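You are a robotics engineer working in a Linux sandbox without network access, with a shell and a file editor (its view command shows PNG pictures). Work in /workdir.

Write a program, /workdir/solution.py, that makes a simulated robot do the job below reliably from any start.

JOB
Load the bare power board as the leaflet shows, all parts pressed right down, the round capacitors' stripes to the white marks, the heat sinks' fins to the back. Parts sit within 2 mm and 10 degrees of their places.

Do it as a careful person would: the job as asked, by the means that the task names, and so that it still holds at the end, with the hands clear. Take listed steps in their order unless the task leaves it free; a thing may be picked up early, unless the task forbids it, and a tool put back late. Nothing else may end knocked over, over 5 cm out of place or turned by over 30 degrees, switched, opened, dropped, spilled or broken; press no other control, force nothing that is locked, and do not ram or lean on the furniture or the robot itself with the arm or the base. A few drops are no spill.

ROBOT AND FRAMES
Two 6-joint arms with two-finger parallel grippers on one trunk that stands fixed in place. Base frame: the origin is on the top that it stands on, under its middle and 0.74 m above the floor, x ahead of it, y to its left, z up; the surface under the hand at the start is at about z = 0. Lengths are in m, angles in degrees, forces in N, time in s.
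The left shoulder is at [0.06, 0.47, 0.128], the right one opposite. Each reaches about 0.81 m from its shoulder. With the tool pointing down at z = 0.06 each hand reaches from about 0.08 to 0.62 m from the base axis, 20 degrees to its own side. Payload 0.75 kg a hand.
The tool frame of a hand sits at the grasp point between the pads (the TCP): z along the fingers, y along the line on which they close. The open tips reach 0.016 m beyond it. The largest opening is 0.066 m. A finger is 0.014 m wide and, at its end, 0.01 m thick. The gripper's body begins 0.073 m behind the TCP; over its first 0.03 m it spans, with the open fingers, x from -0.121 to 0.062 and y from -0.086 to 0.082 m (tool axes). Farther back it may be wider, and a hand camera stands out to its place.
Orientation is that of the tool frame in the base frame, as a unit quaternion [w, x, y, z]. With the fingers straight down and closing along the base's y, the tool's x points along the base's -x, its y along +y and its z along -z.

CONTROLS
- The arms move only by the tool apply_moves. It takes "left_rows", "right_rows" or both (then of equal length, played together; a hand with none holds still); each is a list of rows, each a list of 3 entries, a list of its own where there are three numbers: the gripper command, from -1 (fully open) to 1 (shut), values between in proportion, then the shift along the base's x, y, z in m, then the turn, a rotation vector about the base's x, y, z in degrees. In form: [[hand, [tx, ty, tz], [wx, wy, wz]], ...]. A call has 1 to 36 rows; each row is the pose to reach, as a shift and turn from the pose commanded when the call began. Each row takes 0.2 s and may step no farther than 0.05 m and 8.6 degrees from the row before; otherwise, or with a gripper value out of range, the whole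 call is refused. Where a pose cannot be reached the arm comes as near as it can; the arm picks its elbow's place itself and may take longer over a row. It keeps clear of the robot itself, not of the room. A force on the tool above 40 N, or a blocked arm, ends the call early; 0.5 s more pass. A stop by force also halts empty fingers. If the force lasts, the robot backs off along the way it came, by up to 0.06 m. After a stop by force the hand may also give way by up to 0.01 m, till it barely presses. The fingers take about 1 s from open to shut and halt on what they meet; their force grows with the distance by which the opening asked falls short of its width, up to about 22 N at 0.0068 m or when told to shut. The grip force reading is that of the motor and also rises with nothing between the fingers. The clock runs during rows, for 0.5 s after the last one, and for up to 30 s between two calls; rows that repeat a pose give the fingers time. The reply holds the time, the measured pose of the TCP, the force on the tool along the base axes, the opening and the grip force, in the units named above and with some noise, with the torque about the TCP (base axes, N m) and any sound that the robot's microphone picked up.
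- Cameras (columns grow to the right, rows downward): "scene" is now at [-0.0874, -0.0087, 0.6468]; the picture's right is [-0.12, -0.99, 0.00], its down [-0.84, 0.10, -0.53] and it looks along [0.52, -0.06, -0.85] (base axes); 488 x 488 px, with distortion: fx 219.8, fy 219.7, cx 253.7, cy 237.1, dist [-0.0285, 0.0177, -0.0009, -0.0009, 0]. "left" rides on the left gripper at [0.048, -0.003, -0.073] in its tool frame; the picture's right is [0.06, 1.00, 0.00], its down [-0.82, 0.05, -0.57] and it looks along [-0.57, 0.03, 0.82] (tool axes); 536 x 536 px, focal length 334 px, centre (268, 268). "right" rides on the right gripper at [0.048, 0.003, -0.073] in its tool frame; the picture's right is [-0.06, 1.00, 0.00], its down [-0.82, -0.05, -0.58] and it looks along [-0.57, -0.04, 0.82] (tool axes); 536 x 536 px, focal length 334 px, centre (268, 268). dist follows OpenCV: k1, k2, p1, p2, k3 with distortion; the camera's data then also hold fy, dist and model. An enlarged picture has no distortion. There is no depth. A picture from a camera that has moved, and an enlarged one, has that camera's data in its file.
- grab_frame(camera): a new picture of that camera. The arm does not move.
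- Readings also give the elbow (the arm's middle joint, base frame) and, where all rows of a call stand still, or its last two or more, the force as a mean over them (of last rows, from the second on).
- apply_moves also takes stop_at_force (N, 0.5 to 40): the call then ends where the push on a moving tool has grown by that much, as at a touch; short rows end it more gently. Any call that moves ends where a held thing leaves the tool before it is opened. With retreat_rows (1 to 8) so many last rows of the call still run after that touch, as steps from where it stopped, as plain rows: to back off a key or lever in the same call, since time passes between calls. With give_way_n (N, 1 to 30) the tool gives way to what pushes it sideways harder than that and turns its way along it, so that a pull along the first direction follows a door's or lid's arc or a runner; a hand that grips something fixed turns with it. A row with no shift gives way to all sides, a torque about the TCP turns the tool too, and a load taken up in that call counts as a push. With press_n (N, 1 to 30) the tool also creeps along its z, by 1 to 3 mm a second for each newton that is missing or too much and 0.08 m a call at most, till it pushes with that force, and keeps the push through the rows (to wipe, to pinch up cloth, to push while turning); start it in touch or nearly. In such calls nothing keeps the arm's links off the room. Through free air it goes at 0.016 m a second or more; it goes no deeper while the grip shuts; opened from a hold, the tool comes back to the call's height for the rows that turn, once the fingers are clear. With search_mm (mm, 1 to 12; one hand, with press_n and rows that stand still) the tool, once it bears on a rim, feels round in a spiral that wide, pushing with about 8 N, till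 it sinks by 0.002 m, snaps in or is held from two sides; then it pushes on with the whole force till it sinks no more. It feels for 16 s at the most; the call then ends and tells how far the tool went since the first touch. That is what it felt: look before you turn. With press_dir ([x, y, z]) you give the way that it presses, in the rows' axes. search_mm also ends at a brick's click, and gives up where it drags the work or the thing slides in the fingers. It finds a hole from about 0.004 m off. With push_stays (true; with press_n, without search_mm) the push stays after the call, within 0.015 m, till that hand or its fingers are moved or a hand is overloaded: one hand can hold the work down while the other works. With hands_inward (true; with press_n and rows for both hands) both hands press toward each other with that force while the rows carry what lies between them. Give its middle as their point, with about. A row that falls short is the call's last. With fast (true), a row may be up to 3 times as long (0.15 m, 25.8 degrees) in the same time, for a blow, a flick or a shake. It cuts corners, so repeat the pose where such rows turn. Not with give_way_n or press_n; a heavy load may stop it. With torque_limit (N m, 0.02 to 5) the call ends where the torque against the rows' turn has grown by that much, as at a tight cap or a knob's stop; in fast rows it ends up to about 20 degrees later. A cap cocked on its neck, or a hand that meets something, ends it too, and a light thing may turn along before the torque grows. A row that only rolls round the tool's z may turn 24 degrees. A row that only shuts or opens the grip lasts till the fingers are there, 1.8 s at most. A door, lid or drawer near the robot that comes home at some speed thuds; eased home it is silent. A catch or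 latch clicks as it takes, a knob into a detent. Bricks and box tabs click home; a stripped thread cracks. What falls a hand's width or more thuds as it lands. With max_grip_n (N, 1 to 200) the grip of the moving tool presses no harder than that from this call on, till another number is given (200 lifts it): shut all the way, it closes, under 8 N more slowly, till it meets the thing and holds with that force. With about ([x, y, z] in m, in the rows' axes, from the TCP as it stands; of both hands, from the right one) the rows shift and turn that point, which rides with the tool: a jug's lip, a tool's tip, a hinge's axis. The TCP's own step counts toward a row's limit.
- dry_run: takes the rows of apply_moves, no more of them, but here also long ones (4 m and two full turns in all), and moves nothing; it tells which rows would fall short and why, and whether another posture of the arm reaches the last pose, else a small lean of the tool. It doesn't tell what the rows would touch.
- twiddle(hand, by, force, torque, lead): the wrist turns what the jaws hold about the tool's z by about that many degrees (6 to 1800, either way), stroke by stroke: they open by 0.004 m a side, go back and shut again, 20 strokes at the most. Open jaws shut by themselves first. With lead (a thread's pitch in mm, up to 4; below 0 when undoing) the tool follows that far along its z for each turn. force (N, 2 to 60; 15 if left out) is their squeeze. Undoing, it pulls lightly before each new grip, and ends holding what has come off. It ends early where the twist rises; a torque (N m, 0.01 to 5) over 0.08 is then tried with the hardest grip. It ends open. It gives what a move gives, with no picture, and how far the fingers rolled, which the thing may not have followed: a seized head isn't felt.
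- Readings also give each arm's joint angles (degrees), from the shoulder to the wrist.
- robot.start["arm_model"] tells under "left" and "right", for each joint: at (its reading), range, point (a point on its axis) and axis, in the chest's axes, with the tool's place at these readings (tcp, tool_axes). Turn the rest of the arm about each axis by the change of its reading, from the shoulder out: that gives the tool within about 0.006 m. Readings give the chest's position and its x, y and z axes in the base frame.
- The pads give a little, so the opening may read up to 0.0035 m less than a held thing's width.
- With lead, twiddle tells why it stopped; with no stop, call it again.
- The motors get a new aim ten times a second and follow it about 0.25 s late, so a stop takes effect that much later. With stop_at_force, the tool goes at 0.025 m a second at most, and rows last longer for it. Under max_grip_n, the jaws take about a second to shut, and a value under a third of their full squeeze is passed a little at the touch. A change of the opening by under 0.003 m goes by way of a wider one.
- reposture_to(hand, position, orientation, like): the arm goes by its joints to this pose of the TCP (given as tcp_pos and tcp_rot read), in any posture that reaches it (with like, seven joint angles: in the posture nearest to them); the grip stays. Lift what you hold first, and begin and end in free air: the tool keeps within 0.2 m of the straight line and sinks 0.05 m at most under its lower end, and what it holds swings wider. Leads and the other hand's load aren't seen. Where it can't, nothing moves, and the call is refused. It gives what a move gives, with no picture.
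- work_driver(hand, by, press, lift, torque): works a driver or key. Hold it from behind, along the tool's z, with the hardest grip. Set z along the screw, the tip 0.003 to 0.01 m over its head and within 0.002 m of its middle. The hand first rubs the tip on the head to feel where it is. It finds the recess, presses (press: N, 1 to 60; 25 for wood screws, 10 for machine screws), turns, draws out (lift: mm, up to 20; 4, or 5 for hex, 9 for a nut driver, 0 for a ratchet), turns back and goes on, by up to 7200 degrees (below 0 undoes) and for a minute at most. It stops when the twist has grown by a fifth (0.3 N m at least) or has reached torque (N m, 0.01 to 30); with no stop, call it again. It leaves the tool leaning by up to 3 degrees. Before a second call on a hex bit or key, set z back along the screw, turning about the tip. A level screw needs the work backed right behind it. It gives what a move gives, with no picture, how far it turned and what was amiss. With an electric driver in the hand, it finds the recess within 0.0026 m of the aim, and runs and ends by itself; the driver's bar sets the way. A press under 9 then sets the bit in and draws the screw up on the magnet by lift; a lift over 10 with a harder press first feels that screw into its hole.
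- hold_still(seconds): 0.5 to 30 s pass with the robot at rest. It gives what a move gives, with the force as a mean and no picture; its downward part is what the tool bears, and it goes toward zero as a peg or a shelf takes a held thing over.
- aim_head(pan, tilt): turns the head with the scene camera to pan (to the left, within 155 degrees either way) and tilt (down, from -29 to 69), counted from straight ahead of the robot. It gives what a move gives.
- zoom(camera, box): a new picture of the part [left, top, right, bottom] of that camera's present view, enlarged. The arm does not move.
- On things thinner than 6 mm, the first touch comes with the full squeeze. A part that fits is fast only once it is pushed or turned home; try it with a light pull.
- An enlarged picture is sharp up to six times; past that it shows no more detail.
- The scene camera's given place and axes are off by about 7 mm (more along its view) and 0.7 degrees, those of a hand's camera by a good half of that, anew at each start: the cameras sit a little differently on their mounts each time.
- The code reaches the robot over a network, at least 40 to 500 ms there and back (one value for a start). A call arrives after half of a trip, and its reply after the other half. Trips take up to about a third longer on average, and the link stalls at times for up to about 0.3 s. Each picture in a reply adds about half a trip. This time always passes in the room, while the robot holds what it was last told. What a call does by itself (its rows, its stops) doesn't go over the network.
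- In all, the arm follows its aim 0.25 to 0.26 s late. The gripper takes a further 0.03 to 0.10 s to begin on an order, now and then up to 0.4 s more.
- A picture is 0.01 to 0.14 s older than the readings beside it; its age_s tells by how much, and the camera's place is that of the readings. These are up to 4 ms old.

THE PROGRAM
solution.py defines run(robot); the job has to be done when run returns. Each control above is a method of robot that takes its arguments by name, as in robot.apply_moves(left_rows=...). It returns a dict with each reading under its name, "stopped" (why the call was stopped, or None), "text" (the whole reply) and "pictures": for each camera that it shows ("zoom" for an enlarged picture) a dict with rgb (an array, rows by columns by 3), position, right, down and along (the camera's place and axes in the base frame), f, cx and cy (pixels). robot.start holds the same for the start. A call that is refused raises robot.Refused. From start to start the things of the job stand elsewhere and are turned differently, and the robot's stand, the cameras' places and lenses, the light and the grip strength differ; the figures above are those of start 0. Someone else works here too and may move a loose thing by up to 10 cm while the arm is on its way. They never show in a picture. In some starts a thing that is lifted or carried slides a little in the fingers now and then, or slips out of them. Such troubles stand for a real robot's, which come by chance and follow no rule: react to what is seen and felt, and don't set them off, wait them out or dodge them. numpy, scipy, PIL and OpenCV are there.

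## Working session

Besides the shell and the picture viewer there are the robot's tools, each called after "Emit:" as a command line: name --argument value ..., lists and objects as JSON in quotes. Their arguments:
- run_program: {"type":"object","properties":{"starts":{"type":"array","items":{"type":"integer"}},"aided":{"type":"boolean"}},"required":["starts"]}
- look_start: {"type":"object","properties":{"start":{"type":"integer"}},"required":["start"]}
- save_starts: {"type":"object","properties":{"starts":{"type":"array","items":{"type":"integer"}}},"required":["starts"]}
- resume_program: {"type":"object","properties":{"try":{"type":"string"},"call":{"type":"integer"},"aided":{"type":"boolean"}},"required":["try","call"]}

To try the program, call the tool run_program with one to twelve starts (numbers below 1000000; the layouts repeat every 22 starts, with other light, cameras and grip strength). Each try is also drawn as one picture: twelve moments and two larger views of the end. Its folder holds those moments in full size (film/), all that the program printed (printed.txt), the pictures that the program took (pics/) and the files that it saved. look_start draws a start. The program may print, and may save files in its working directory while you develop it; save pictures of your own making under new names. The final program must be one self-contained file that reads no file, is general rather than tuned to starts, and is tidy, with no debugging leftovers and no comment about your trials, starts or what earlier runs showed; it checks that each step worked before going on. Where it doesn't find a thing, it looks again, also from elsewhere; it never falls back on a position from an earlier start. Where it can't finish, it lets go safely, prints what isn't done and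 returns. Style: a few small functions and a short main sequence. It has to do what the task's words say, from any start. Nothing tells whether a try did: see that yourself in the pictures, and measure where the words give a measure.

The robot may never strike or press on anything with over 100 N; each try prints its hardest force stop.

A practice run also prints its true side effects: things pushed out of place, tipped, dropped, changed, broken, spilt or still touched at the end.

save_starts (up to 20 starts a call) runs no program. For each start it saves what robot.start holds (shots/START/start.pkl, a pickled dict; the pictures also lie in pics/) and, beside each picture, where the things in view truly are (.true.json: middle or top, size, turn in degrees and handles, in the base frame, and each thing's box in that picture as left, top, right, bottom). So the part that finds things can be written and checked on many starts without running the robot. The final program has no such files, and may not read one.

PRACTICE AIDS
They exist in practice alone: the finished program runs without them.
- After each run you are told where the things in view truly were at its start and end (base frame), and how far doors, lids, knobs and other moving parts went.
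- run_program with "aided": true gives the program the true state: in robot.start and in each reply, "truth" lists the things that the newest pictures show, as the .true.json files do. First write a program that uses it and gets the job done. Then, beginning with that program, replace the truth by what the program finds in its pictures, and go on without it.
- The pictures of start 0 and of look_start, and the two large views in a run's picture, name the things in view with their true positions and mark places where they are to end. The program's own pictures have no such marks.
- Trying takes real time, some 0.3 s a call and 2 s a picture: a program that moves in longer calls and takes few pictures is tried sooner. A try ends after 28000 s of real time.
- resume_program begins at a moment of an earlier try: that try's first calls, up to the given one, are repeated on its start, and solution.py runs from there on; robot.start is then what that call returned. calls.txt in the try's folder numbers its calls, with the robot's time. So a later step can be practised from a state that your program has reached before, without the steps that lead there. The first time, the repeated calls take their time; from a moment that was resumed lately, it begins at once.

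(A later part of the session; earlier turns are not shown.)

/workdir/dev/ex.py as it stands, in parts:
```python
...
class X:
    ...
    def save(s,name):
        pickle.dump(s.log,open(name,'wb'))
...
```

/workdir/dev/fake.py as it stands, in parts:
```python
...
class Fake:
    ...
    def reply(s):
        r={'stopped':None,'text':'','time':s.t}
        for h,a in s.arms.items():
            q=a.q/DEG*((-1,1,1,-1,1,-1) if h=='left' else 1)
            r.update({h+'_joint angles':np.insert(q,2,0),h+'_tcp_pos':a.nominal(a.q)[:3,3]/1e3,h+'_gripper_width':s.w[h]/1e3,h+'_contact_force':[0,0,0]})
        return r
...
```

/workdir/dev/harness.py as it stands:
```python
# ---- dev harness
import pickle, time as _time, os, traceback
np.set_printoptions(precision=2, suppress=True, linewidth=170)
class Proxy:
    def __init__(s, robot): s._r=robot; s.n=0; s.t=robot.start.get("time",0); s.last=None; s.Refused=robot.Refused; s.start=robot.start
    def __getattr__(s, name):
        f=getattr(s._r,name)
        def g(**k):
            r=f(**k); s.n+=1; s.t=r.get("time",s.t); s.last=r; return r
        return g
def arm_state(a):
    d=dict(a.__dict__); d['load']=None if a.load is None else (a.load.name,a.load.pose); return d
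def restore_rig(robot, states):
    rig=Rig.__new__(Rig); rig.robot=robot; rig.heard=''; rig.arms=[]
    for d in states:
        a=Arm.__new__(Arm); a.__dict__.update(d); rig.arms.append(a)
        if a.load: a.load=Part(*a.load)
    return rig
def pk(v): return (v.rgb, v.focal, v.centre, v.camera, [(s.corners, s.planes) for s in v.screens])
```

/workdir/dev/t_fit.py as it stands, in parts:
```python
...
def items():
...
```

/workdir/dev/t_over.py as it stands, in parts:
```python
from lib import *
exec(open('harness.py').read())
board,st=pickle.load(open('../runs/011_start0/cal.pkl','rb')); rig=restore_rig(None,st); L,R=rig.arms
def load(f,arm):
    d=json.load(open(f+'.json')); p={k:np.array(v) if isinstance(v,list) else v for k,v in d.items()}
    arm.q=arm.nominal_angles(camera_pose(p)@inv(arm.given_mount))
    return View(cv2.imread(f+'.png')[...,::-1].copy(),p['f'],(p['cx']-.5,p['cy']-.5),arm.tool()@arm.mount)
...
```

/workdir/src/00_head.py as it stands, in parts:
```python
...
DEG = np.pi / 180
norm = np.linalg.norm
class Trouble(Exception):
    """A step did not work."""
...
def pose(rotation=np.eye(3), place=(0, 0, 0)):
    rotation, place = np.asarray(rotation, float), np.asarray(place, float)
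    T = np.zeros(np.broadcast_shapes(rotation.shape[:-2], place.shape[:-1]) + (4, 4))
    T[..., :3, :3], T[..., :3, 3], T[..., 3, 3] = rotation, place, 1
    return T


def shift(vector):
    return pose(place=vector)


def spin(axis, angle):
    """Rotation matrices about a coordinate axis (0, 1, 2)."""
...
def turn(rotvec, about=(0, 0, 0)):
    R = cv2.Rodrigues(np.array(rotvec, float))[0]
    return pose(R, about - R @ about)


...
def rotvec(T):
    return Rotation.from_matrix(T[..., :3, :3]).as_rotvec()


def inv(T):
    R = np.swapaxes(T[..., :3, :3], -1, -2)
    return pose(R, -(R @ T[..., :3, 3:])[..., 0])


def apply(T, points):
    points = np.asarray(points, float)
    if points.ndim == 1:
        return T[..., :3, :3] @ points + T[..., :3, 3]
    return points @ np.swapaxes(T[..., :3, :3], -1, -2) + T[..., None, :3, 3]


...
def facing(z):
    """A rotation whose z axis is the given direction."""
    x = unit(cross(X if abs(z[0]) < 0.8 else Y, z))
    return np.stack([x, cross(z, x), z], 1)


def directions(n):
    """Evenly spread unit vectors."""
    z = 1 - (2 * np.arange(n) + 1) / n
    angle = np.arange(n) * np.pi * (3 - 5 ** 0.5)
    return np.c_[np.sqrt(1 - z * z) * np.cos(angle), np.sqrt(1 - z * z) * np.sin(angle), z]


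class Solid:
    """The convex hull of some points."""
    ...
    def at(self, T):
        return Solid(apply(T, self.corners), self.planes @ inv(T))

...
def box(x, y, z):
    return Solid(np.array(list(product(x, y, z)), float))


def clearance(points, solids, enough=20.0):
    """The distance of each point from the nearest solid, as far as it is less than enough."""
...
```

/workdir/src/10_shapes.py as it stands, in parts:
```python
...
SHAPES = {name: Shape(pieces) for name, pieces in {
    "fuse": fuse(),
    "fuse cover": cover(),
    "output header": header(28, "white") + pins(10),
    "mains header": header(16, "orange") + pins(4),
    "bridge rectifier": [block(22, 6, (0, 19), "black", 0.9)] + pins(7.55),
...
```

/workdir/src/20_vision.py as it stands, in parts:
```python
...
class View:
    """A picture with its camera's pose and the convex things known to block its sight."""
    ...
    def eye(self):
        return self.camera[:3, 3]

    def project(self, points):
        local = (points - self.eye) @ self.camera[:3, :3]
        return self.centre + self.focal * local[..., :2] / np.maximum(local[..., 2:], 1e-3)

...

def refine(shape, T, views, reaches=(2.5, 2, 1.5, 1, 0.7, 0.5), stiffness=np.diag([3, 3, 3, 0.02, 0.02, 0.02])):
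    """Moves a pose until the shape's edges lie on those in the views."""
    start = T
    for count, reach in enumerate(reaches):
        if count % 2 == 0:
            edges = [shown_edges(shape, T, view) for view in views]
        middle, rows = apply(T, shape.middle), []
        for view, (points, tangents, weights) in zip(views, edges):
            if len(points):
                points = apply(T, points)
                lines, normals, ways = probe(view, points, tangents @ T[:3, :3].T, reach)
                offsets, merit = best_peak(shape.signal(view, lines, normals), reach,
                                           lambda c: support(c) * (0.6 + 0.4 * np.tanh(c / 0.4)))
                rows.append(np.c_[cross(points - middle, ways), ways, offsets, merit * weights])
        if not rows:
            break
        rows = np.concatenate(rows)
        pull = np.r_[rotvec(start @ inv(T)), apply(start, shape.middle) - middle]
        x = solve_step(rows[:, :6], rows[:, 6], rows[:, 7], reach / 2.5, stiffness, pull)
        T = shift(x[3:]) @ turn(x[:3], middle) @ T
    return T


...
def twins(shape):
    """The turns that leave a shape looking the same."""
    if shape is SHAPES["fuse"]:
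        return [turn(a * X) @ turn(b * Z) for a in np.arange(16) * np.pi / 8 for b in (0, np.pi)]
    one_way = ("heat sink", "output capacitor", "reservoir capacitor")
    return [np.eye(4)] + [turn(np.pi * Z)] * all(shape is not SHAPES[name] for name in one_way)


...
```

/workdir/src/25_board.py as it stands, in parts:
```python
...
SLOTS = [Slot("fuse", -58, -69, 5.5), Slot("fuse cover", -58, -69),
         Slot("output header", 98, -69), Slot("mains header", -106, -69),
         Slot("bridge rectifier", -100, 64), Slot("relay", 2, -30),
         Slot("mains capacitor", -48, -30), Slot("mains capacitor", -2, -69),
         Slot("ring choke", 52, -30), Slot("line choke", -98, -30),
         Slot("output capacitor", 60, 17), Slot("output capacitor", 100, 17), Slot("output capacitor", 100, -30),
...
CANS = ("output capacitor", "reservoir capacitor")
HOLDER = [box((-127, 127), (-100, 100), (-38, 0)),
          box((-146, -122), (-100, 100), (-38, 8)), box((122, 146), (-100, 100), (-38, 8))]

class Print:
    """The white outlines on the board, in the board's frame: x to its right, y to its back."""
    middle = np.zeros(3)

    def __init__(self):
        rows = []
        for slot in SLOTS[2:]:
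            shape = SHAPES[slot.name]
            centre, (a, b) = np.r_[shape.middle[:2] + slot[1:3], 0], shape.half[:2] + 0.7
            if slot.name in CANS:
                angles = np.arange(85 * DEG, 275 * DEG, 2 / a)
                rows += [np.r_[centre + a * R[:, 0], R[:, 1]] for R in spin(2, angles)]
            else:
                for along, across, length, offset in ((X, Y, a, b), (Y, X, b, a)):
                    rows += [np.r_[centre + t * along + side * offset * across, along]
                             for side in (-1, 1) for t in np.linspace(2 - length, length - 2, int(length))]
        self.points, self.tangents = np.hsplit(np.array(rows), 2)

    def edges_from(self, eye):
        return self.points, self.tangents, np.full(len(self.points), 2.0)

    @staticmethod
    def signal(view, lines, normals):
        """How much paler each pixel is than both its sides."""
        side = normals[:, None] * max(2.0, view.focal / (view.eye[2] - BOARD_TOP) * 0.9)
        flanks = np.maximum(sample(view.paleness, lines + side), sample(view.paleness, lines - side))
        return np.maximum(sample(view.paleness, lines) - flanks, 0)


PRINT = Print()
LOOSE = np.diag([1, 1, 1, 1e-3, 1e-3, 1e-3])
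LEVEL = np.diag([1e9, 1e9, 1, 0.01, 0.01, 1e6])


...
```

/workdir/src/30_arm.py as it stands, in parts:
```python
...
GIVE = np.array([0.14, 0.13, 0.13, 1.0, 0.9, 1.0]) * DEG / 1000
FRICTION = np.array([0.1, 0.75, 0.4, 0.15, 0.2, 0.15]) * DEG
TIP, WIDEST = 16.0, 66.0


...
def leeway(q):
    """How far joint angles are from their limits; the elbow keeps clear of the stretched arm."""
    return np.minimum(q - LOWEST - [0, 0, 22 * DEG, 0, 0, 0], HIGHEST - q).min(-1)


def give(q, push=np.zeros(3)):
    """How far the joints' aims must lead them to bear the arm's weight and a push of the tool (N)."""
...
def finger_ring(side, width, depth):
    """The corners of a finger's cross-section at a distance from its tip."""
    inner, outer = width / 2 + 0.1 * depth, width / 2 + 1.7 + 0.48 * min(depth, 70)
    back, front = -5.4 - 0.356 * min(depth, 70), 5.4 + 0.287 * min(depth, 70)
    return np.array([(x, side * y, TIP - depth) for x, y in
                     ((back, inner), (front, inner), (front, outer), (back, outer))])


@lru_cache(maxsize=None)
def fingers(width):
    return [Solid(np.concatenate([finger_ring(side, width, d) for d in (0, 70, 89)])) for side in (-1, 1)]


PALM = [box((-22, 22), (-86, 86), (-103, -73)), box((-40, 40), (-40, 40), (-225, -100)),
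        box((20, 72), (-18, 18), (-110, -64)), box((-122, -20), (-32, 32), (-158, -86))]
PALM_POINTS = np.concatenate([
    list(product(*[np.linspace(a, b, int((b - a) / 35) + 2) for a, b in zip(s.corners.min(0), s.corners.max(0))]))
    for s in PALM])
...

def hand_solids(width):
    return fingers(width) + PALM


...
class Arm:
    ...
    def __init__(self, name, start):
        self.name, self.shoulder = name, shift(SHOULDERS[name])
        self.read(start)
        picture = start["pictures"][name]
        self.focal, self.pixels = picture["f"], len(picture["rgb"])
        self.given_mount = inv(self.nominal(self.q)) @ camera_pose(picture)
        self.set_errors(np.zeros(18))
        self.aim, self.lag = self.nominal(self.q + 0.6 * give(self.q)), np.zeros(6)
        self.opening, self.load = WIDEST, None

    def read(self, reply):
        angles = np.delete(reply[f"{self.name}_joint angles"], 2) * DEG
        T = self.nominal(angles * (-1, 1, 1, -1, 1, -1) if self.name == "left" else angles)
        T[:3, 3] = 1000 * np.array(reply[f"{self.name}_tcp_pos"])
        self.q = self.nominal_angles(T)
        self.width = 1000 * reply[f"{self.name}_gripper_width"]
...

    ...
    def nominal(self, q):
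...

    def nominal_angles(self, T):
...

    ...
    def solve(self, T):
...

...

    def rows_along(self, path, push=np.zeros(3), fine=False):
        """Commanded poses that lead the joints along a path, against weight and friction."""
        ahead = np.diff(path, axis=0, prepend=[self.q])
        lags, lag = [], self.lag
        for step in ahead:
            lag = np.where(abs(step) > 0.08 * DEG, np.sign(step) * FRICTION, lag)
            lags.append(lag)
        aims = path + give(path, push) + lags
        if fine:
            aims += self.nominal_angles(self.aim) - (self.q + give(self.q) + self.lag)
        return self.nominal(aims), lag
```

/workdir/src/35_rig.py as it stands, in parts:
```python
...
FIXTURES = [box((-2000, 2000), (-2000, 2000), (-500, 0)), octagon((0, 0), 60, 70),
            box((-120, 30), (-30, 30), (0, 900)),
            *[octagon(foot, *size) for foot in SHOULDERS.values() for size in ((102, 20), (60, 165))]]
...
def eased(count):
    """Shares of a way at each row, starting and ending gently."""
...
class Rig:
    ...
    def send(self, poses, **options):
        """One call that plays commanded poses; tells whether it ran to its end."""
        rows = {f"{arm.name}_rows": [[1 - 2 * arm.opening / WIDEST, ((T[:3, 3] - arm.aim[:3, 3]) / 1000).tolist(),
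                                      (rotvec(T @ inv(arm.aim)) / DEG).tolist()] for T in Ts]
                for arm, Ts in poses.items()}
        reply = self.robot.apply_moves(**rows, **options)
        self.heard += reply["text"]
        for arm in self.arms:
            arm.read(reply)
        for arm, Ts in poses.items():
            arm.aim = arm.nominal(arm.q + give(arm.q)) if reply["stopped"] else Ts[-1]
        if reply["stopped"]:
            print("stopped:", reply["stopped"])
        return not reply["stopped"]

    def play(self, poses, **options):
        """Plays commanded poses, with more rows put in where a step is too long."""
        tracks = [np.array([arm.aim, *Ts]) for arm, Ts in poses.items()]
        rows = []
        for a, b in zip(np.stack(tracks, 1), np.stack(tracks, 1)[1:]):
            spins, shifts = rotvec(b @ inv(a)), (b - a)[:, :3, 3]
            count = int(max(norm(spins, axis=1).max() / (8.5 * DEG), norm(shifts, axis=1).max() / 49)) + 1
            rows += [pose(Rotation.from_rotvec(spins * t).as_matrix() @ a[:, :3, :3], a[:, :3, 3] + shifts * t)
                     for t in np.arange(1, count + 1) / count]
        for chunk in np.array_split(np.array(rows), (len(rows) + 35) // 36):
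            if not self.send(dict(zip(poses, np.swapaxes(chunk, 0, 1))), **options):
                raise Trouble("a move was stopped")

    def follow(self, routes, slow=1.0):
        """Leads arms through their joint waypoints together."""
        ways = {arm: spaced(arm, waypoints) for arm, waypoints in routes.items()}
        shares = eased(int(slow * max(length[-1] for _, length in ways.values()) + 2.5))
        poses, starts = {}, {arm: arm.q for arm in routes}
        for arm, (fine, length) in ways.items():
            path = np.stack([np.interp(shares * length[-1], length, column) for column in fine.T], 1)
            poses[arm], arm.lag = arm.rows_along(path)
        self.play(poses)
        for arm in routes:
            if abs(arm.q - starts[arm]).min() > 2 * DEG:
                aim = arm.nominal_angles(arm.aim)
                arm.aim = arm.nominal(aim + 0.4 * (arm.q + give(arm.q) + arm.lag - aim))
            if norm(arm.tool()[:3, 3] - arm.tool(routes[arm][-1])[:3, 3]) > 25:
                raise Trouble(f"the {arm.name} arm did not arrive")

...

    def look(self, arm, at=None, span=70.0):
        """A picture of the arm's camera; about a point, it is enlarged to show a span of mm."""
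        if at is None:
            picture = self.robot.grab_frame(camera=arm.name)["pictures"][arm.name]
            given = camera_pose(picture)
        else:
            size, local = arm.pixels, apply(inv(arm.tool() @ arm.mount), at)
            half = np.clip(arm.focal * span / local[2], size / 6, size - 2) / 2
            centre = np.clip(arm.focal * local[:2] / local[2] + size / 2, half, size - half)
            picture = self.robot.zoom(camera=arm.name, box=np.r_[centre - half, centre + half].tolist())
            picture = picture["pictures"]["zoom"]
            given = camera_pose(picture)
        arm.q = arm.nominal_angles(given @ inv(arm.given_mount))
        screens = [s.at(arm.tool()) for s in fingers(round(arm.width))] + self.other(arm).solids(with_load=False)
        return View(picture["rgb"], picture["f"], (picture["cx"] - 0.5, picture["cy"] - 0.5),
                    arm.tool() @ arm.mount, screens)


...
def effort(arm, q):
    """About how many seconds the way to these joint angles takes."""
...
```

View /tmp/a.png

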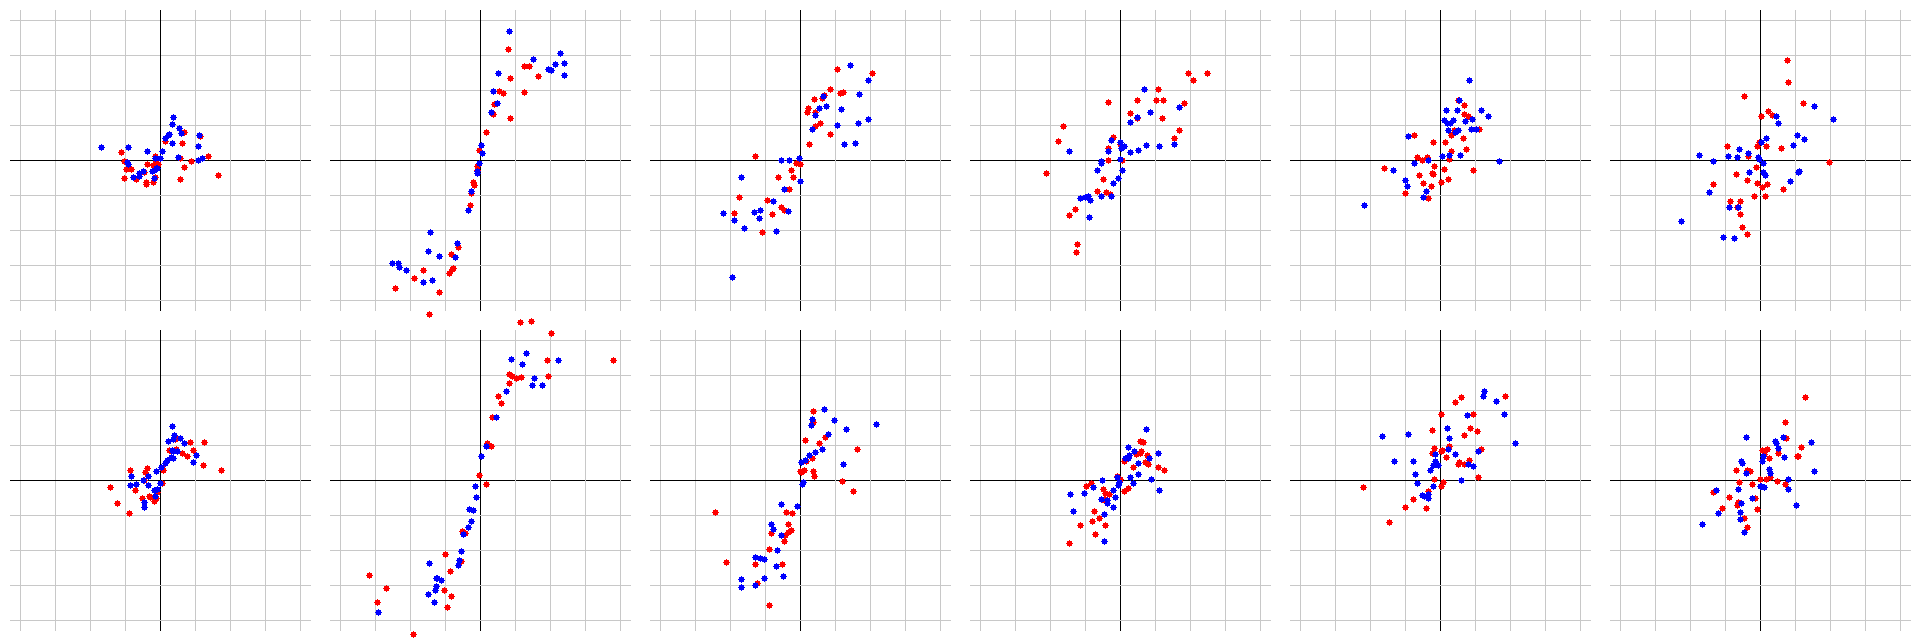

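```bash
cd /workdir
python3 - <<'E'
p='src/30_arm.py'; s=open(p).read()
s=s.replace('''TIP, WIDEST = 16.0, 66.0
''','''TIP, PAD, WIDEST = np.array([3.4, 0, 16]), np.array([3.4, 0, 12.5]), 66.0
''')
s=s.replace('''FRICTION = np.array([0.1, 0.75, 0.4, 0.15, 0.2, 0.15]) * DEG''','''FRICTION = np.array([0.08, 0.78, 0.38, 0.18, 0.18, 0.15]) * DEG''')
s=s.replace('''    return np.array([(x, side * y, TIP - depth) for x, y in
                     ((back, inner), (front, inner), (front, outer), (back, outer))])''','''    return TIP + [(x, side * y, -depth) for x, y in ((back, inner), (front, inner), (front, outer), (back, outer))]''')
s=s.replace('''        self.aim, self.lag = self.nominal(self.q + 0.6 * give(self.q)), np.zeros(6)
        self.opening, self.load = WIDEST, None
''','''        self.guess_aim()
        self.opening, self.load = WIDEST, None
''')
i=s.index('    def rows_along')
s=s[:i]+'''    def aims_along(self, path, push=np.zeros(3)):
        """Joint aims that lead the joints along a path, against weight and friction."""
        lags, lag = [], np.zeros(6)
        for step in np.diff(path, axis=0, prepend=[self.q]):
            lag = np.where(abs(step) > 0.03 * DEG, np.sign(step) * FRICTION, lag)
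            lags.append(lag)
        return path + give(path, push) + lags

    def guess_aim(self):
        """For when the robot has set the commanded pose itself."""
        self.aim, self.checks = self.nominal(self.q + give(self.q)), np.zeros(6)

    def check_aim(self, start, goal):
        """Betters the guess of the commanded pose from where a free move has ended."""
        moved = abs(goal - start) > 1.5 * DEG
        self.checks = np.minimum(self.checks + moved, 6)
        self.aim = self.nominal(self.nominal_angles(self.aim) + moved * (self.q - goal) / np.maximum(self.checks, 1))
'''
open(p,'w').write(s)
p='src/35_rig.py'; s=open(p).read()
s=s.replace('''            arm.aim = arm.nominal(arm.q + give(arm.q)) if reply["stopped"] else Ts[-1]
        if reply["stopped"]:
            print("stopped:", reply["stopped"])
        return not reply["stopped"]
''','''            arm.aim = Ts[-1]
            if reply["stopped"] or "press_n" in options:
                arm.guess_aim()
        return reply["stopped"]
''').replace('"""One call that plays commanded poses; tells whether it ran to its end."""','"""One call that plays commanded poses; tells why it was stopped, if it was."""')
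s=s.replace('''            if not self.send(dict(zip(poses, np.swapaxes(chunk, 0, 1))), **options):
                raise Trouble("a move was stopped")
''','''            stopped = self.send(dict(zip(poses, np.swapaxes(chunk, 0, 1))), **options)
            if stopped:
                raise Trouble(f"a move was stopped ({stopped})")
''')
i,j=s.index('            poses[arm], arm.lag = arm.rows_along(path)'),s.index('    def look(')
s=s[:i]+'''            poses[arm] = arm.nominal(arm.aims_along(path))
        self.play(poses)
        for arm, waypoints in routes.items():
            if norm(arm.tool()[:3, 3] - arm.tool(waypoints[-1])[:3, 3]) > 25:
                raise Trouble(f"the {arm.name} arm did not arrive")
            arm.check_aim(([starts[arm]] + waypoints)[-2], waypoints[-1])

    def step(self, arm, T, push=np.zeros(3), pace=12.0):
        """A short straight move of the tool; joints that are nearly there are left alone."""
        here = arm.tool()
        spin_by, shift_by = rotvec(T @ inv(here)), (T - here)[:3, 3]
        count = int(max(norm(shift_by) / pace, norm(spin_by) / (4 * DEG))) + 1
        path = arm.solve(np.array([shift(shift_by * t) @ turn(spin_by * t, here[:3, 3]) @ here for t in eased(count)]))
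        if leeway(path).min() < -8 * DEG:
            raise Trouble(f"a step is out of the {arm.name} arm's reach")
        path = np.where(abs(path - arm.q).max(0) > 0.08 * DEG, path, arm.q)
        self.play({arm: arm.nominal(arm.aims_along(path, push))})

    def settle(self, arm, T, within=1.0, tries=4):
        """Steps until the finger tips are near their place in the given pose."""
        for _ in range(tries):
            if norm(apply(arm.tool(), TIP) - apply(T, TIP)) < within:
                break
            self.step(arm, T)

    def grip(self, arm, opening, rows=1):
        """Sets the opening, with the arm aimed where it is so that it does not creep on."""
        arm.opening = float(np.clip(opening, 0, WIDEST))
        self.play({arm: [arm.nominal(arm.q + give(arm.q))] * rows})

'''+s[j:]
open(p,'w').write(s)
p='src/20_vision.py'; s=open(p).read()
s=s.replace('''    def project(self, points):''','''    def moved(self, T):
        return View(self.rgb, self.focal, self.centre, T @ self.camera, [s.at(T) for s in self.screens])

    def project(self, points):''')
s=s.replace('''def refine(shape, T, views, reaches=(2.5, 2, 1.5, 1, 0.7, 0.5), stiffness=np.diag([3, 3, 3, 0.02, 0.02, 0.02])):''','''def trust(degrees, mm):
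    """The stiffness of a prior pose that may be off by so much about and along each axis."""
    return np.diag(0.4 / np.r_[np.ones(3) * degrees * DEG, np.ones(3) * mm] ** 2)


def refine(shape, T, views, reaches=(2.5, 2, 1.5, 1, 0.7, 0.5), stiffness=trust(20, 4.5)):''')
s=s.replace('np.arange(16) * np.pi / 8 for b in (0, np.pi)]','np.arange(12) * np.pi / 6 for b in (0, np.pi)]')
open(p,'w').write(s)
p='src/25_board.py'; s=open(p).read()
s=s.replace('''LOOSE = np.diag([1, 1, 1, 1e-3, 1e-3, 1e-3])
LEVEL = np.diag([1e9, 1e9, 1, 0.01, 0.01, 1e6])
''','').replace('LOOSE)','trust(36, 20))')
open(p,'w').write(s)
E
cat > src/42_bench.py <<'E'
# ---------------------------------------------------------------- where everything is

MAT_TOP, FOAM_TOP = 7.0, 15.0
MAT = box((-160, 160), (-450, 450), (-9, MAT_TOP))
FOAMS = [box((-125, 125), (y - 120, y + 120), (0, FOAM_TOP)) for y in (-300, 300)]
LEAFLET = Solid(np.array([(x, y, z) for y in (-212, 212) for x, z in ((176, 0), (312, 268), (330, 0))], float))
LOW_THINGS = box((60, 900), (-900, 900), (0, 50))


class Part:
    """A part with its pose: in the room, or in the tool's frame while it is held."""

    def __init__(self, name, T):
        self.name, self.shape, self.pose = name, SHAPES[name], T

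    @property
    def middle(self):
        return apply(self.pose, self.shape.middle)

    @property
    def solid(self):
        return self.shape.hull.at(self.pose)


class Bench:
    """The board, the furniture round it, the loose parts that are known and the slots that are filled."""

    def __init__(self, board):
        self.board, self.loose, self.filled = board, [], []
        self.furnish(board[:2, 3], 16)

    def furnish(self, middle, leaflet_shift):
        self.mat = shift((*middle, 0))
        self.foams = [foam.at(self.mat) for foam in FOAMS]
        self.leaflet = LEAFLET.at(self.mat @ shift(leaflet_shift * Y))

    def seat(self, slot):
        return self.board @ shift(slot[1:])

    @property
    def furniture(self):
        return FIXTURES + self.foams + [MAT.at(self.mat), self.leaflet] + [s.at(self.board) for s in HOLDER]

    @property
    def seated(self):
        return [Part(slot.name, self.seat(slot)) for slot in self.filled]

    def solids(self, *without):
        parts = [part for part in self.loose if part not in without] + self.seated
        return self.furniture + [s.at(self.board) for s in CLIPS] + [part.solid for part in parts]

    @property
    def no_go(self):
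        """What the arms keep clear of on their ways, unknown low things included."""
        return self.solids() + [LOW_THINGS]
E
cat >> src/25_board.py <<'E'
E
python3 - <<'E'
p='/workdir/src/25_board.py'; s=open(p).read()
s=s.replace('''

class Print:''','''CLIPS = [box((x - 3, x + 3), (-74, -64), (0, 10)) for x in (-70.3, -45.7)]


class Print:''',1)
open(p,'w').write(s)
E
cat > src/50_plan.py <<'E'
# ---------------------------------------------------------------- choosing how to hold a part

HANDOVER_COST, STANDOFF, NEVER = 3.0, 55.0, 1e6


class Holds:
    """Tool poses in a part's frame, with the width held, the opening that clears the part, and a cost."""

    def __init__(self, poses, widths, spans, costs):
        self.poses, self.widths, self.spans, self.costs = poses, widths, spans, costs

    def __getitem__(self, which):
        return Holds(*[column[which] for column in vars(self).values()])

    def __len__(self):
        return len(self.costs)

    def __or__(self, other):
        return Holds(*map(np.concatenate, zip(vars(self).values(), vars(other).values())))

    def dearer(self, costs):
        """The same holds with costs added, the cheapest first and the impossible ones left out."""
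        costs = self.costs + costs
        return Holds(self.poses, self.widths, self.spans, costs)[np.argsort(costs)[:np.sum(costs < NEVER)]]


def thickness_map(shape, frame):
    """Cells of the frame's x-z plane that the part covers, and its least and greatest y at each."""
    ticks = np.arange(-int(shape.radius), shape.radius)
    cells = np.array(list(product(ticks, [0], ticks)))
    low, high = np.full(len(cells), 99.0), np.full(len(cells), -99.0)
    for colour in {piece.colour for piece in shape.pieces if not piece.mark} - {"pin"}:
        planes = Solid(np.concatenate([p.corners for p in shape.pieces if p.colour == colour])).planes @ frame
        limits = -(cells @ planes[:, :3].T + planes[:, 3]) / (planes[:, 1] + 1e-9)
        a, b = limits[:, planes[:, 1] < -1e-9].max(1), limits[:, planes[:, 1] > -1e-9].min(1)
        low, high = np.where(a < b, np.minimum(low, a), low), np.where(a < b, np.maximum(high, b), high)
    return cells[low < high], low[low < high], high[low < high]


def round_axis(shape):
    """The axis about which a part's body is round, if there is one."""
    return {SHAPES["fuse"]: 0, **{SHAPES[name]: 2 for name in CANS}}.get(shape)


@lru_cache(maxsize=2)
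def all_holds(shape):
    """Every pinch in which the finger tips lie well on two opposite sides of a part."""
    axis, found = round_axis(shape), []
    for closing in spin(2, np.arange(4) * np.pi / 2) if axis is None else spin(axis, np.arange(12) * np.pi / 6):
        frame = pose(closing, shape.middle)
        cells, low, high = thickness_map(shape, frame)
        for R in spin(1, np.arange(24) * 15 * DEG):
            x, _, z = (cells @ R).T
            tips = np.array(list(product(np.arange(-16, 17, 4), z.min() + np.array([4, 5.5, 7.5, 10, 13, 16, 20]))))
            side, depth = x - tips[:, :1], tips[:, 1:] - z
            under = (depth > -1) & (abs(side) < 6.5 + 0.33 * depth)
            top = np.where(under, high - 0.1 * depth.clip(0), -99).max(1, keepdims=True)
            bottom = np.where(under, low + 0.1 * depth.clip(0), 99).min(1, keepdims=True)
            touching = (high > top - 0.7) & (low < bottom + 0.7)
            cover = (touching * np.exp(-(side / 6) ** 4 - ((depth - 3.5) / 4) ** 4)).sum(1) / 79
            for (a, b), y1, y0, share in zip(tips, top[:, 0], bottom[:, 0], cover):
                if share > 0.33:
                    y = (y0 + y1) / 2
                    found.append((frame @ pose(R) @ shift((a, y, b) - TIP), y1 - y0,
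                                  2 * max(high.max() - y, y - low.min()), 4 * (1 - share) + np.hypot(a, b - 3.5) / 12))
    return Holds(*map(np.array, zip(*found))).dearer(0)


def hand_outline(holds, slack):
    """Points round each hold's hand in its tool frame, from shut to opened by a slack on each side."""
    points = np.repeat(hand_points(0)[None], len(holds), 0).astype(np.float32)
    y, depth = points[0, :-len(PALM_POINTS), 1], TIP[2] - points[0, :-len(PALM_POINTS), 2]
    side, outer = np.repeat((-1, 1), 12)[RING_OF_POINT], abs(y) > 0.1 * depth + 0.1
    points[:, :len(y), 1] += side * np.where(outer, holds.spans[:, None] / 2 + slack, holds.widths[:, None] / 2)
    return points


def hand_distance(points, holds, slack):
    """The least distance of each set of points, given in the tool's frame, from that hold's hand."""
    folded = points.copy()
    beyond = abs(points[..., 1]) - holds.widths[:, None] / 2
    folded[..., 1] = beyond - beyond.clip(0, (holds.spans - holds.widths)[:, None] / 2 + slack)
    return np.minimum(clearance(folded, fingers(0)[1:], 6), clearance(points, PALM, 24) / 4).min(1)


def tightness(room, least):
    return np.where(room > least, 3 * np.exp((least - np.maximum(room, least)) / 1.3), NEVER)


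def strain(q):
    """The cost of a posture near the joints' limits or with the forearm rolled far."""
    room = leeway(q)
    return np.where(room > 0, 2 * np.exp(-abs(room) / (5 * DEG)) + 0.3 * q[..., 3] ** 2 + 0.05 * q[..., 5] ** 2, NEVER)


def placing_costs(arm, holds, T, solids, slack, retreat):
    """The cost of each hold on a part that stands at T, for reach, lean and room round the hand."""
    tools = T @ holds.poses
    lean = np.arccos(np.clip(-tools[:, 2, 2], -1, 1))
    costs = np.where(lean < 50 * DEG, (lean / (30 * DEG)) ** 2, NEVER)
    k = np.flatnonzero(costs < NEVER)
    q = [arm.solve(U) for U in (tools[k], shift(retreat * Z) @ tools[k], tools[k] @ shift(-retreat * Z))]
    costs[k] += np.max([strain(angles) for angles in q], 0)
    k = np.flatnonzero(costs < NEVER)
    points = apply(tools[k], hand_outline(holds[k], slack))
    room = clearance(points, solids, 12)
    room[:, -len(PALM_POINTS):] = room[:, -len(PALM_POINTS):] / 2 - 2
    costs[k] += tightness(room.min(1, initial=12), 0)
    return costs


def seating_costs(bench, arm, holds, slot):
    """For each of the part's ways round and each hold, the cost of seating the part with it."""
    off_axis = norm(apply(holds.poses, PAD)[:, :2] - SHAPES[slot.name].middle[:2], axis=1)
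    lean = 1 - abs(holds.poses[:, 2, 2]) if slot.name != "fuse" else 0
    return np.array([placing_costs(arm, holds, bench.seat(slot) @ twin, bench.solids(), 2, 40)
                     for twin in twins(SHAPES[slot.name])]) + (off_axis / 5) ** 2 + 8 * lean


def picking_costs(bench, arm, holds, part):
    """For each hold the cost of picking the part up with it, and the slack that the fingers get."""
    slacks = np.array([5, 3.5, 2])
    costs = np.array([placing_costs(arm, holds, part.pose, bench.solids(part), slack, STANDOFF) + 2 / (slack - 1)
                      for slack in slacks])
    return costs.min(0), slacks[costs.argmin(0)]


def passable(holds, partners, enough):
    """The holds that can pass a part to or from one of the partners, with the whole cost."""
    best = np.full(len(holds), NEVER)
    facing_each = holds.poses[:, :3, 2] @ partners.poses[:, :3, 2].T
    first, second = np.nonzero(facing_each < 0.55)
    costs = HANDOVER_COST + partners.costs[second] + 1.5 * (facing_each[first, second] + 0.1) ** 2
    order = np.argsort(holds.costs[first] + costs)[:90000]
    for k in np.array_split(order, len(order) // 1500 + 1):
        k = k[costs[k] < best[first[k]] - 0.3]
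        a, b = holds[first[k]], partners[second[k]]
        between = (inv(a.poses) @ b.poses).astype(np.float32)
        room = hand_distance(apply(between, hand_outline(b, 3)), a, 3)
        free = room > 0.8
        back = apply(inv(between[free]).astype(np.float32), hand_outline(a[free], 3))
        room[free] = np.minimum(room[free], hand_distance(back, b[free], 3))
        np.minimum.at(best, first[k], costs[k] + tightness(room, 0.8))
        if np.sum(best < NEVER) >= enough and len(k) and (holds.costs + best).min() < (a.costs + costs[k]).max() + 0.5:
            break
    return holds.dearer(best)


class Ways:
    """The holds from which each arm can get a part into its slot, at once or through the other hand."""

    def __init__(self, rig, bench, slot):
        self.rig, self.bench, self.slot = rig, bench, slot
        self.holds = all_holds(SHAPES[slot.name])
        self.seating = {arm: self.direct(arm, self.holds) for arm in rig.arms}

    def direct(self, arm, holds):
        return holds.dearer(seating_costs(self.bench, arm, holds, self.slot).min(0))

    @lru_cache(maxsize=2)
    def between(self, arm):
        return passable(self.holds[:2500], self.seating[self.rig.other(arm)][:200], 200)

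    def onward(self, arm, holds, limit=NEVER):
        """The holds with the cost of all that is still to come; ways dearer than a limit are not sought."""
        other, ways = self.rig.other(arm), self.direct(arm, holds)
        for count, seating in ((1, self.seating[other]), (2, self.seating[arm])):
            if len(seating) and len(holds):
                least = holds.costs[0] + seating.costs[0] + count * HANDOVER_COST + (count - 1) * self.holds.costs[0]
                if least + 1 < ways.costs.min(initial=limit):
                    ways = ways | passable(holds[:600], seating[:400] if count == 1 else self.between(other), 1)
        return ways.dearer(0)


def levelled(holds, part):
    """For a round part, the holds turned about its axis so that some close level."""
    axis = round_axis(part.shape)
    if axis is None:
        return holds
    up = part.pose[2, :3]
    angle = np.arctan2(up[(axis + 2) % 3], up[(axis + 1) % 3])
    return Holds(turn(angle * np.eye(3)[axis], part.shape.middle) @ holds.poses, holds.widths, holds.spans, holds.costs)


def plan_pick(rig, bench, part, ways=None):
    """The best arm and hold for picking a part up, with a view to seating it if ways are given."""
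    holds, best = levelled(all_holds(part.shape), part), (NEVER, None, None)
    for arm in sorted(rig.arms, key=lambda arm: norm(part.middle - arm.shoulder[:3, 3])):
        picks = holds.dearer(picking_costs(bench, arm, holds, part)[0])
        picks = ways.onward(arm, picks, best[0]) if ways else picks
        if len(picks) and picks.costs[0] < best[0]:
            best = picks.costs[0], arm, picks[:1]
    return best


def present_hold(arm):
    tool, body = inv(arm.load.pose), apply(arm.load.pose, arm.load.shape.corners)
    span = 2 * abs(body[:, 1]).max()
    return Holds(tool[None], np.array([min(arm.width + 2, span)]), np.array([span]), np.zeros(1))


def plan_meeting(rig, bench, giver, hold):
    """Joint angles at which the giver offers its load so that the other hand can take it with a hold."""
    taker, solids = rig.other(giver), bench.no_go
    turns = np.array([facing(z) @ spin(2, roll) for z in directions(260) if z[2] < 0.3 for roll in np.arange(18) * np.pi / 9])
    places = np.array(list(product((260, 340), np.arange(-240, 241, 80), (125, 165, 215, 275))), float)
    over_foam = clearance(places * (1, 1, 0), bench.foams) < -14
    taking, found = giver.load.pose @ hold.poses[0], []
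    for place, soft_landing in zip(places, over_foam):
        tools = pose(turns, place) @ shift(-TIP)
        a, b = giver.solve(tools), taker.solve(tools @ taking)
        costs = strain(a) + strain(b) + place[2] / 120 - 0.7 * soft_landing + effort(giver, a) / 15
        found += [(costs[k], tools[k]) for k in np.argsort(costs)[:12] if costs[k] < NEVER]
    for _, T in sorted(found, key=lambda pair: pair[0]):
        back = np.array([np.eye(4), shift(-STANDOFF * Z)])
        a, b = giver.solve(T @ back), taker.solve(T @ taking @ back)
        if min(leeway(a).min(), leeway(b).min()) > 0 and clearance(taker.points(b), solids).min() > 15 \
                and clearance(giver.points(a), solids + taker.solids(b[0])[:2]).min() > 15:
            return a[0], b[1]
    return None
E
python3 - <<'E'
p='/workdir/src/30_arm.py'; s=open(p).read()
i,j=s.index('@lru_cache(maxsize=None)\ndef hand_points'),s.index('def hand_solids')
s=s[:i]+'''@lru_cache(maxsize=None)
def hand_points(width):
    """Points on the outside of a hand with this opening, closest together at the finger tips."""
    rings = np.array([finger_ring(1, width, d) for d in (0, 3, 6, 10, 14, 19, 25, 33, 43, 56, 72)])
    finger = np.concatenate([rings.reshape(-1, 3), (rings[::2, 0] + rings[::2, 1]) / 2, (rings[:, 2] + rings[:, 3]) / 2])
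    return np.concatenate([finger * (1, -1, 1), finger, PALM_POINTS])


'''+s[j:]
s=s.replace('int((b - a) / 35) + 2','int((b - a) / 45) + 2')
open(p,'w').write(s)
p='/workdir/src/50_plan.py'; s=open(p).read()
s=s.replace("np.repeat((-1, 1), 12)[RING_OF_POINT]","np.repeat((-1, 1), len(y) // 2)")
open(p,'w').write(s)
E
cd dev && cat > t_plan.py <<'E'
from lib import *
exec(open('harness.py').read())
board,st=pickle.load(open('../runs/011_start0/cal.pkl','rb')); rig=restore_rig(None,st); L,R=rig.arms
print(len(hand_points(0)),len(PALM_POINTS))
b=Bench(board); rng=np.random.default_rng(int(sys.argv[1]))
def desc(h): 
    G=h.poses[0]; return f"close{G[:3,1].round(1)} app{G[:3,2].round(1)} pad{apply(G,PAD).round(0)} w{h.widths[0]:.0f}".replace(' 0. ','0').replace('  ',' ')
for slot in SLOTS:
    t=time.process_time(); sh=SHAPES[slot.name]; w=Ways(rig,b,slot); t1=time.process_time()-t
    Rr=spin(2,rng.uniform(0,7))@spin(0,rng.choice([90,90,-90,180])*DEG); T=pose(Rr,(rng.uniform(230,450),-85+rng.choice([-1,1])*rng.uniform(220,380),0)); T[2,3]=15-apply(T,sh.corners)[:,2].min()
    p=Part(slot.name,T); b.loose=[p]; t=time.process_time(); c,arm,h=plan_pick(rig,b,p,w); t2=time.process_time()-t
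    print(slot.name,len(w.holds),[len(w.seating[a]) for a in rig.arms],'up',T[2,:3].round(0),'%.1f'%c,'t %.1f %.1f'%(t1,t2))
    b.loose=[]
    for k in range(3):
        if arm is None: break
        print('    ',arm.name,desc(h),end=' ')
        arm.load=Part(slot.name,inv(h.poses[0])); arm.width=h.widths[0]-2; o=rig.other(arm); ph=present_hold(arm)
        d=w.direct(arm,ph)
        if len(d): print('seat %.1f'%d.costs[0]); arm.load=None; break
        t=time.process_time(); n=passable(w.seating[o],ph,5)
        if not len(n) or n.costs[0]>c: n=(n|passable(w.between(o),ph,5)).dearer(0)
        m=plan_meeting(rig,b,arm,n[:1]); print('%.1f'%n.costs[0],None if m is None else (apply(arm.tool(m[0]),TIP).round().tolist(),(m[0][3:]/DEG).round().tolist(),(m[1][3:]/DEG).round().tolist()),'t %.1f'%(time.process_time()-t))
        arm.load=None; arm,h=o,n[:1]
    b.filled.append(slot)
E
python3 t_plan.py 0
```

```text
232 110Traceback (most recent call last):
  File "/workdir/dev/t_plan.py", line 11, in <module>
    p=Part(slot.name,T); b.loose=[p]; t=time.process_time(); c,arm,h=plan_pick(rig,b,p,w); t2=time.process_time()-t
                                                                     ~~~~~~~~~^^^^^^^^^^^
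  File "/workdir/src/50_plan.py", line 190, in plan_pick
    picks = ways.onward(arm, picks, best[0]) if ways else picks
            ~~~~~~~~~~~^^^^^^^^^^^^^^^^^^^^^
  File "/workdir/src/50_plan.py", line 166, in onward
    other, ways = self.rig.other(arm), self.direct(arm, holds)
                                       ~~~~~~~~~~~^^^^^^^^^^^^
  File "/workdir/src/50_plan.py", line 158, in direct
    return holds.dearer(seating_costs(self.bench, arm, holds, self.slot).min(0))
                        ~~~~~~~~~~~~~^^^^^^^^^^^^^^^^^^^^^^^^^^^^^^^^^^^
  File "/workdir/src/50_plan.py", line 116, in seating_costs
    return np.array([placing_costs(arm, holds, bench.seat(slot) @ twin, bench.solids(), 2, 40)
                     ~~~~~~~~~~~~~^^^^^^^^^^^^^^^^^^^^^^^^^^^^^^^^^^^^^^^^^^^^^^^^^^^^^^^^^^^^
  File "/workdir/src/50_plan.py", line 105, in placing_costs
    points = apply(tools[k], hand_outline(holds[k], slack))
                             ~~~~~~~~~~~~^^^^^^^^^^^^^^^^^
  File "/workdir/src/50_plan.py", line 72, in hand_outline
    y, depth = points[0, :-len(PALM_POINTS), 1], TIP[2] - points[0, :-len(PALM_POINTS), 2]
               ~~~~~~^^^^^^^^^^^^^^^^^^^^^^^^^^
IndexError: index 0 is out of bounds for axis 0 with size 0
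```

```bash
cd /workdir/dev && python3 - <<'E'
p='/workdir/src/50_plan.py'; s=open(p).read()
i,j=s.index('    points = np.repeat(hand_points(0)'),s.index('def hand_distance')
s=s[:i]+'''    shut = hand_points(0)
    side, outer = np.sign(hand_points(2) - shut), abs(shut[:, 1]) > 0.1 * (TIP[2] - shut[:, 2]) + 0.1
    spread = np.where(outer, holds.spans[:, None] / 2 + slack, holds.widths[:, None] / 2)
    return (shut + side * spread[..., None]).astype(np.float32)


'''+s[j:]
open(p,'w').write(s)
p='/workdir/src/30_arm.py'; s=open(p).read()
s=s.replace('int((b - a) / 45) + 2','int((b - a) / 55) + 2')
open(p,'w').write(s)
E
python3 t_plan.py 0 | tr -s ' '
```

```text
213 91
fuse 2208 [72, 72] up [ 0. -1. 0.] 4.4 t 1.4 0.1
 right close[0-0. -1.] app[0 1. -0.] pad[0-2. 0.] w6 seat 1.0
fuse cover 2644 [560, 528] up [ 0. -1. 0.] 4.7 t 0.6 0.2
 left close[ 1. -0. 0.] app[0 1. -0.] pad[-0. -0. 6.] w39 3.7 ([340.0, 160.0, 125.0], [-48.0, 78.0, -72.0], [-4.0, 39.0, 103.0]) t 0.4
 right close[-0. -1. 0.] app[-0. 0-1.] pad[0.09.] w15 seat 0.4
output header 2080 [40, 426] up [ 0. -1. 0.] 5.2 t 0.4 0.1
 left close[-1. 0 0.] app[0. 1. 0.] pad[0-1. 6.] w28 3.8 ([260.0, 240.0, 125.0], [-36.0, 81.0, 101.0], [-17.0, 25.0, -52.0]) t 0.4
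 right close[0. 1. 0.] app[00-1.] pad[-0. -0. 8.] w10 seat 0.2
mains header 1760 [316, 298] up [ 0. -1. 0.] 8.2 t 0.3 0.2
 right close[-1. 0 0.] app[0. 1. 0.] pad[0-1. 3.] w16 5.6 ([260.0, -160.0, 125.0], [40.0, 99.0, -109.0], [24.0, 48.0, 24.0]) t 0.4
 left close[-0. -1. 0.] app[-0. 0-1.] pad[0010.] w10 seat 0.2
bridge rectifier 2144 [464, 382] up [0. 1. 0.] 9.0 t 0.4 0.1
 left close[ 1. -0. 0.] app[-0. -1. 0.] pad[-0. 2. 6.] w22 5.2 ([260.0, 160.0, 125.0], [-47.0, 88.0, 122.0], [-16.0, 41.0, -44.0]) t 0.4
 right close[-0. -1. 0.] app[-0.3 0 -1. ] pad[ 1. 014.] w6 seat 0.9
relay 2672 [366, 624] up [0. 1. 0.] 7.3 t 0.5 0.1
 right close[-1. 0 0.] app[-0. -1. 0.3] pad[0. 2. 4.] w20 5.3 ([340.0, -160.0, 125.0], [49.0, 95.0, 51.0], [25.0, 36.0, 46.0]) t 0.4
 left close[0. 1. 0.] app[ 0.3 0 -1. ] pad[-0. -0. 9.] w16 seat 1.4
mains capacitor 2776 [700, 656] up [ 0. 0. -1.] 6.4 t 0.6 0.2
 right close[0. 1. 0.] app[0.01.] pad[0-0. 10.] w11 5.6 ([260.0, -240.0, 165.0], [67.0, 109.0, 135.0], [84.0, 31.0, 75.0]) t 0.6
 left close[-1. 0 0.] app[0 0.3 -1. ] pad[0-0. 10.] w26 seat 0.8
mains capacitor 2776 [508, 698] up [ 0. 0. -1.] 5.8 t 0.1 0.1
 left close[-1. 0 0.] app[0.01.] pad[0010.] w26 4.7 ([260.0, -240.0, 165.0], [109.0, 33.0, -74.0], [64.0, 114.0, -98.0]) t 0.7
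 right close[-0. -1. 0.] app[-0. 0-1.] pad[0012.] w11 seat 0.2
ring choke 1162 [150, 418] up [ 0. -1. 0.] 6.3 t 0.6 0.1
 left close[ 1. -0. 0.] app[0 1. -0.] pad[-0. -0. 14.] w24 3.9 ([340.0, 160.0, 125.0], [-48.0, 78.0, -72.0], [-4.0, 39.0, 103.0]) t 0.4
 right close[-0. -1. 0.] app[-0. 0-1.] pad[0017.] w11 seat 0.2
line choke 2464 [514, 490] up [ 0. -1. 0.] 4.6 t 0.8 0.4
 left close[-1. 0 0.] app[0. 1. 0.] pad[0012.] w26 3.9 ([340.0, -160.0, 125.0], [-12.0, 39.0, -14.0], [44.0, 103.0, -4.0]) t 0.4
 right close[-0. -1. 0.] app[-0. 0-1.] pad[0012.] w17 seat 0.2
output capacitor 4632 [31, 913] up [0. 1. 0.] 12.9 t 1.7 1.5
 right close[-1. 0 0.] app[-0. -1. 0.3] pad[0-1. 4.] w15 9.8 ([340.0, -160.0, 125.0], [48.0, 82.0, 11.0], [39.0, 41.0, 51.0]) t 0.5
 left close[0. 1. 0.] app[ 0.7 0 -0.7] pad[0-0. 18.] w16 seat 5.0
output capacitor 4632 [7, 919] up [0. 1. 0.] 7.8 t 0.0 0.1
 left close[-1. 0 0.] app[-0. -1. 0.3] pad[0.08.] w16 5.8 ([260.0, 240.0, 125.0], [-41.0, 92.0, -68.0], [-40.0, 26.0, -20.0]) t 0.5
 right close[-0. -1. 0.] app[-0. 0-1.] pad[0018.] w16 seat 0.2
output capacitor 4632 [15, 935] up [0. 1. 0.] 7.9 t 0.0 0.1
 left close[ 1. -0. 0.] app[-0. -1. 0.3] pad[-0. 0 8.] w16 5.9 ([260.0, 240.0, 125.0], [-42.0, 92.0, 111.0], [-40.0, 26.0, -20.0]) t 0.5
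 right close[-0. -1. 0.] app[-0. 0-1.] pad[0020.] w16 seat 0.2
standby transformer 1748 [36, 404] up [0. 1. 0.] 9.0 t 0.6 0.4
 right close[-1. 0 0.] app[-0. -0.7 -0.7] pad[0-0. 10.] w24 seat 5.2
main transformer 1986 [138, 656] up [ 0. 0. -1.] 5.3 t 1.5 0.1
 left close[-1. 0 0.] app[0.01.] pad[0013.] w40 4.6 ([260.0, 240.0, 165.0], [-71.0, 113.0, 114.0], [-103.0, 38.0, 57.0]) t 0.8
 right close[0. 1. 0.] app[00-1.] pad[0-0. 13.] w30 seat 0.2
heat sink 1488 [50, 192] up [ 0. 0. -1.] 9.2 t 1.6 0.1
 right close[0. 1. 0.] app[0.01.] pad[0 2. 12.] w17 7.8 ([340.0, 160.0, 125.0], [-80.0, 46.0, -11.0], [-65.0, 113.0, 145.0]) t 0.7
 left close[ 1. -0. 0.] app[0 0.5 -0.9] pad[-0. 3. 13.] w46 seat 3.4
heat sink 1488 [0, 227] up [ 0. 0. -1.] 6.6 t 0.0 0.1
 left close[0. 1. 0.] app[0.01.] pad[0 2. 12.] w17 5.3 ([260.0, -240.0, 215.0], [-41.0, 28.0, 43.0], [91.0, 112.0, -73.0]) t 0.8
 right close[-1. 0 0.] app[00-1.] pad[0 2. 14.] w46 seat 0.2
reservoir capacitor 4728 [690, 328] up [ 0. -1. 0.] 6.1 t 4.2 0.1
 right close[1.00.] app[-0. 1. -0.] pad[-0. 014.] w24 5.0 ([260.0, 0.0, 125.0], [-43.0, 44.0, -97.0], [-50.0, 111.0, 4.0]) t 0.6
 left close[0. 1. 0.] app[00-1.] pad[-0. -0. 18.] w25 seat 0.3
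reservoir capacitor 4728 [321, 727] up [0. 1. 0.] 6.0 t 0.0 0.1
 left close[-1. 0 0.] app[-0. -1. -0.] pad[0-0. 14.] w24 4.9 ([260.0, 240.0, 125.0], [-36.0, 81.0, -78.0], [-17.0, 25.0, -52.0]) t 0.5
 right close[-0. -1. 0.] app[-0. 0-1.] pad[0018.] w25 seat 0.2
```

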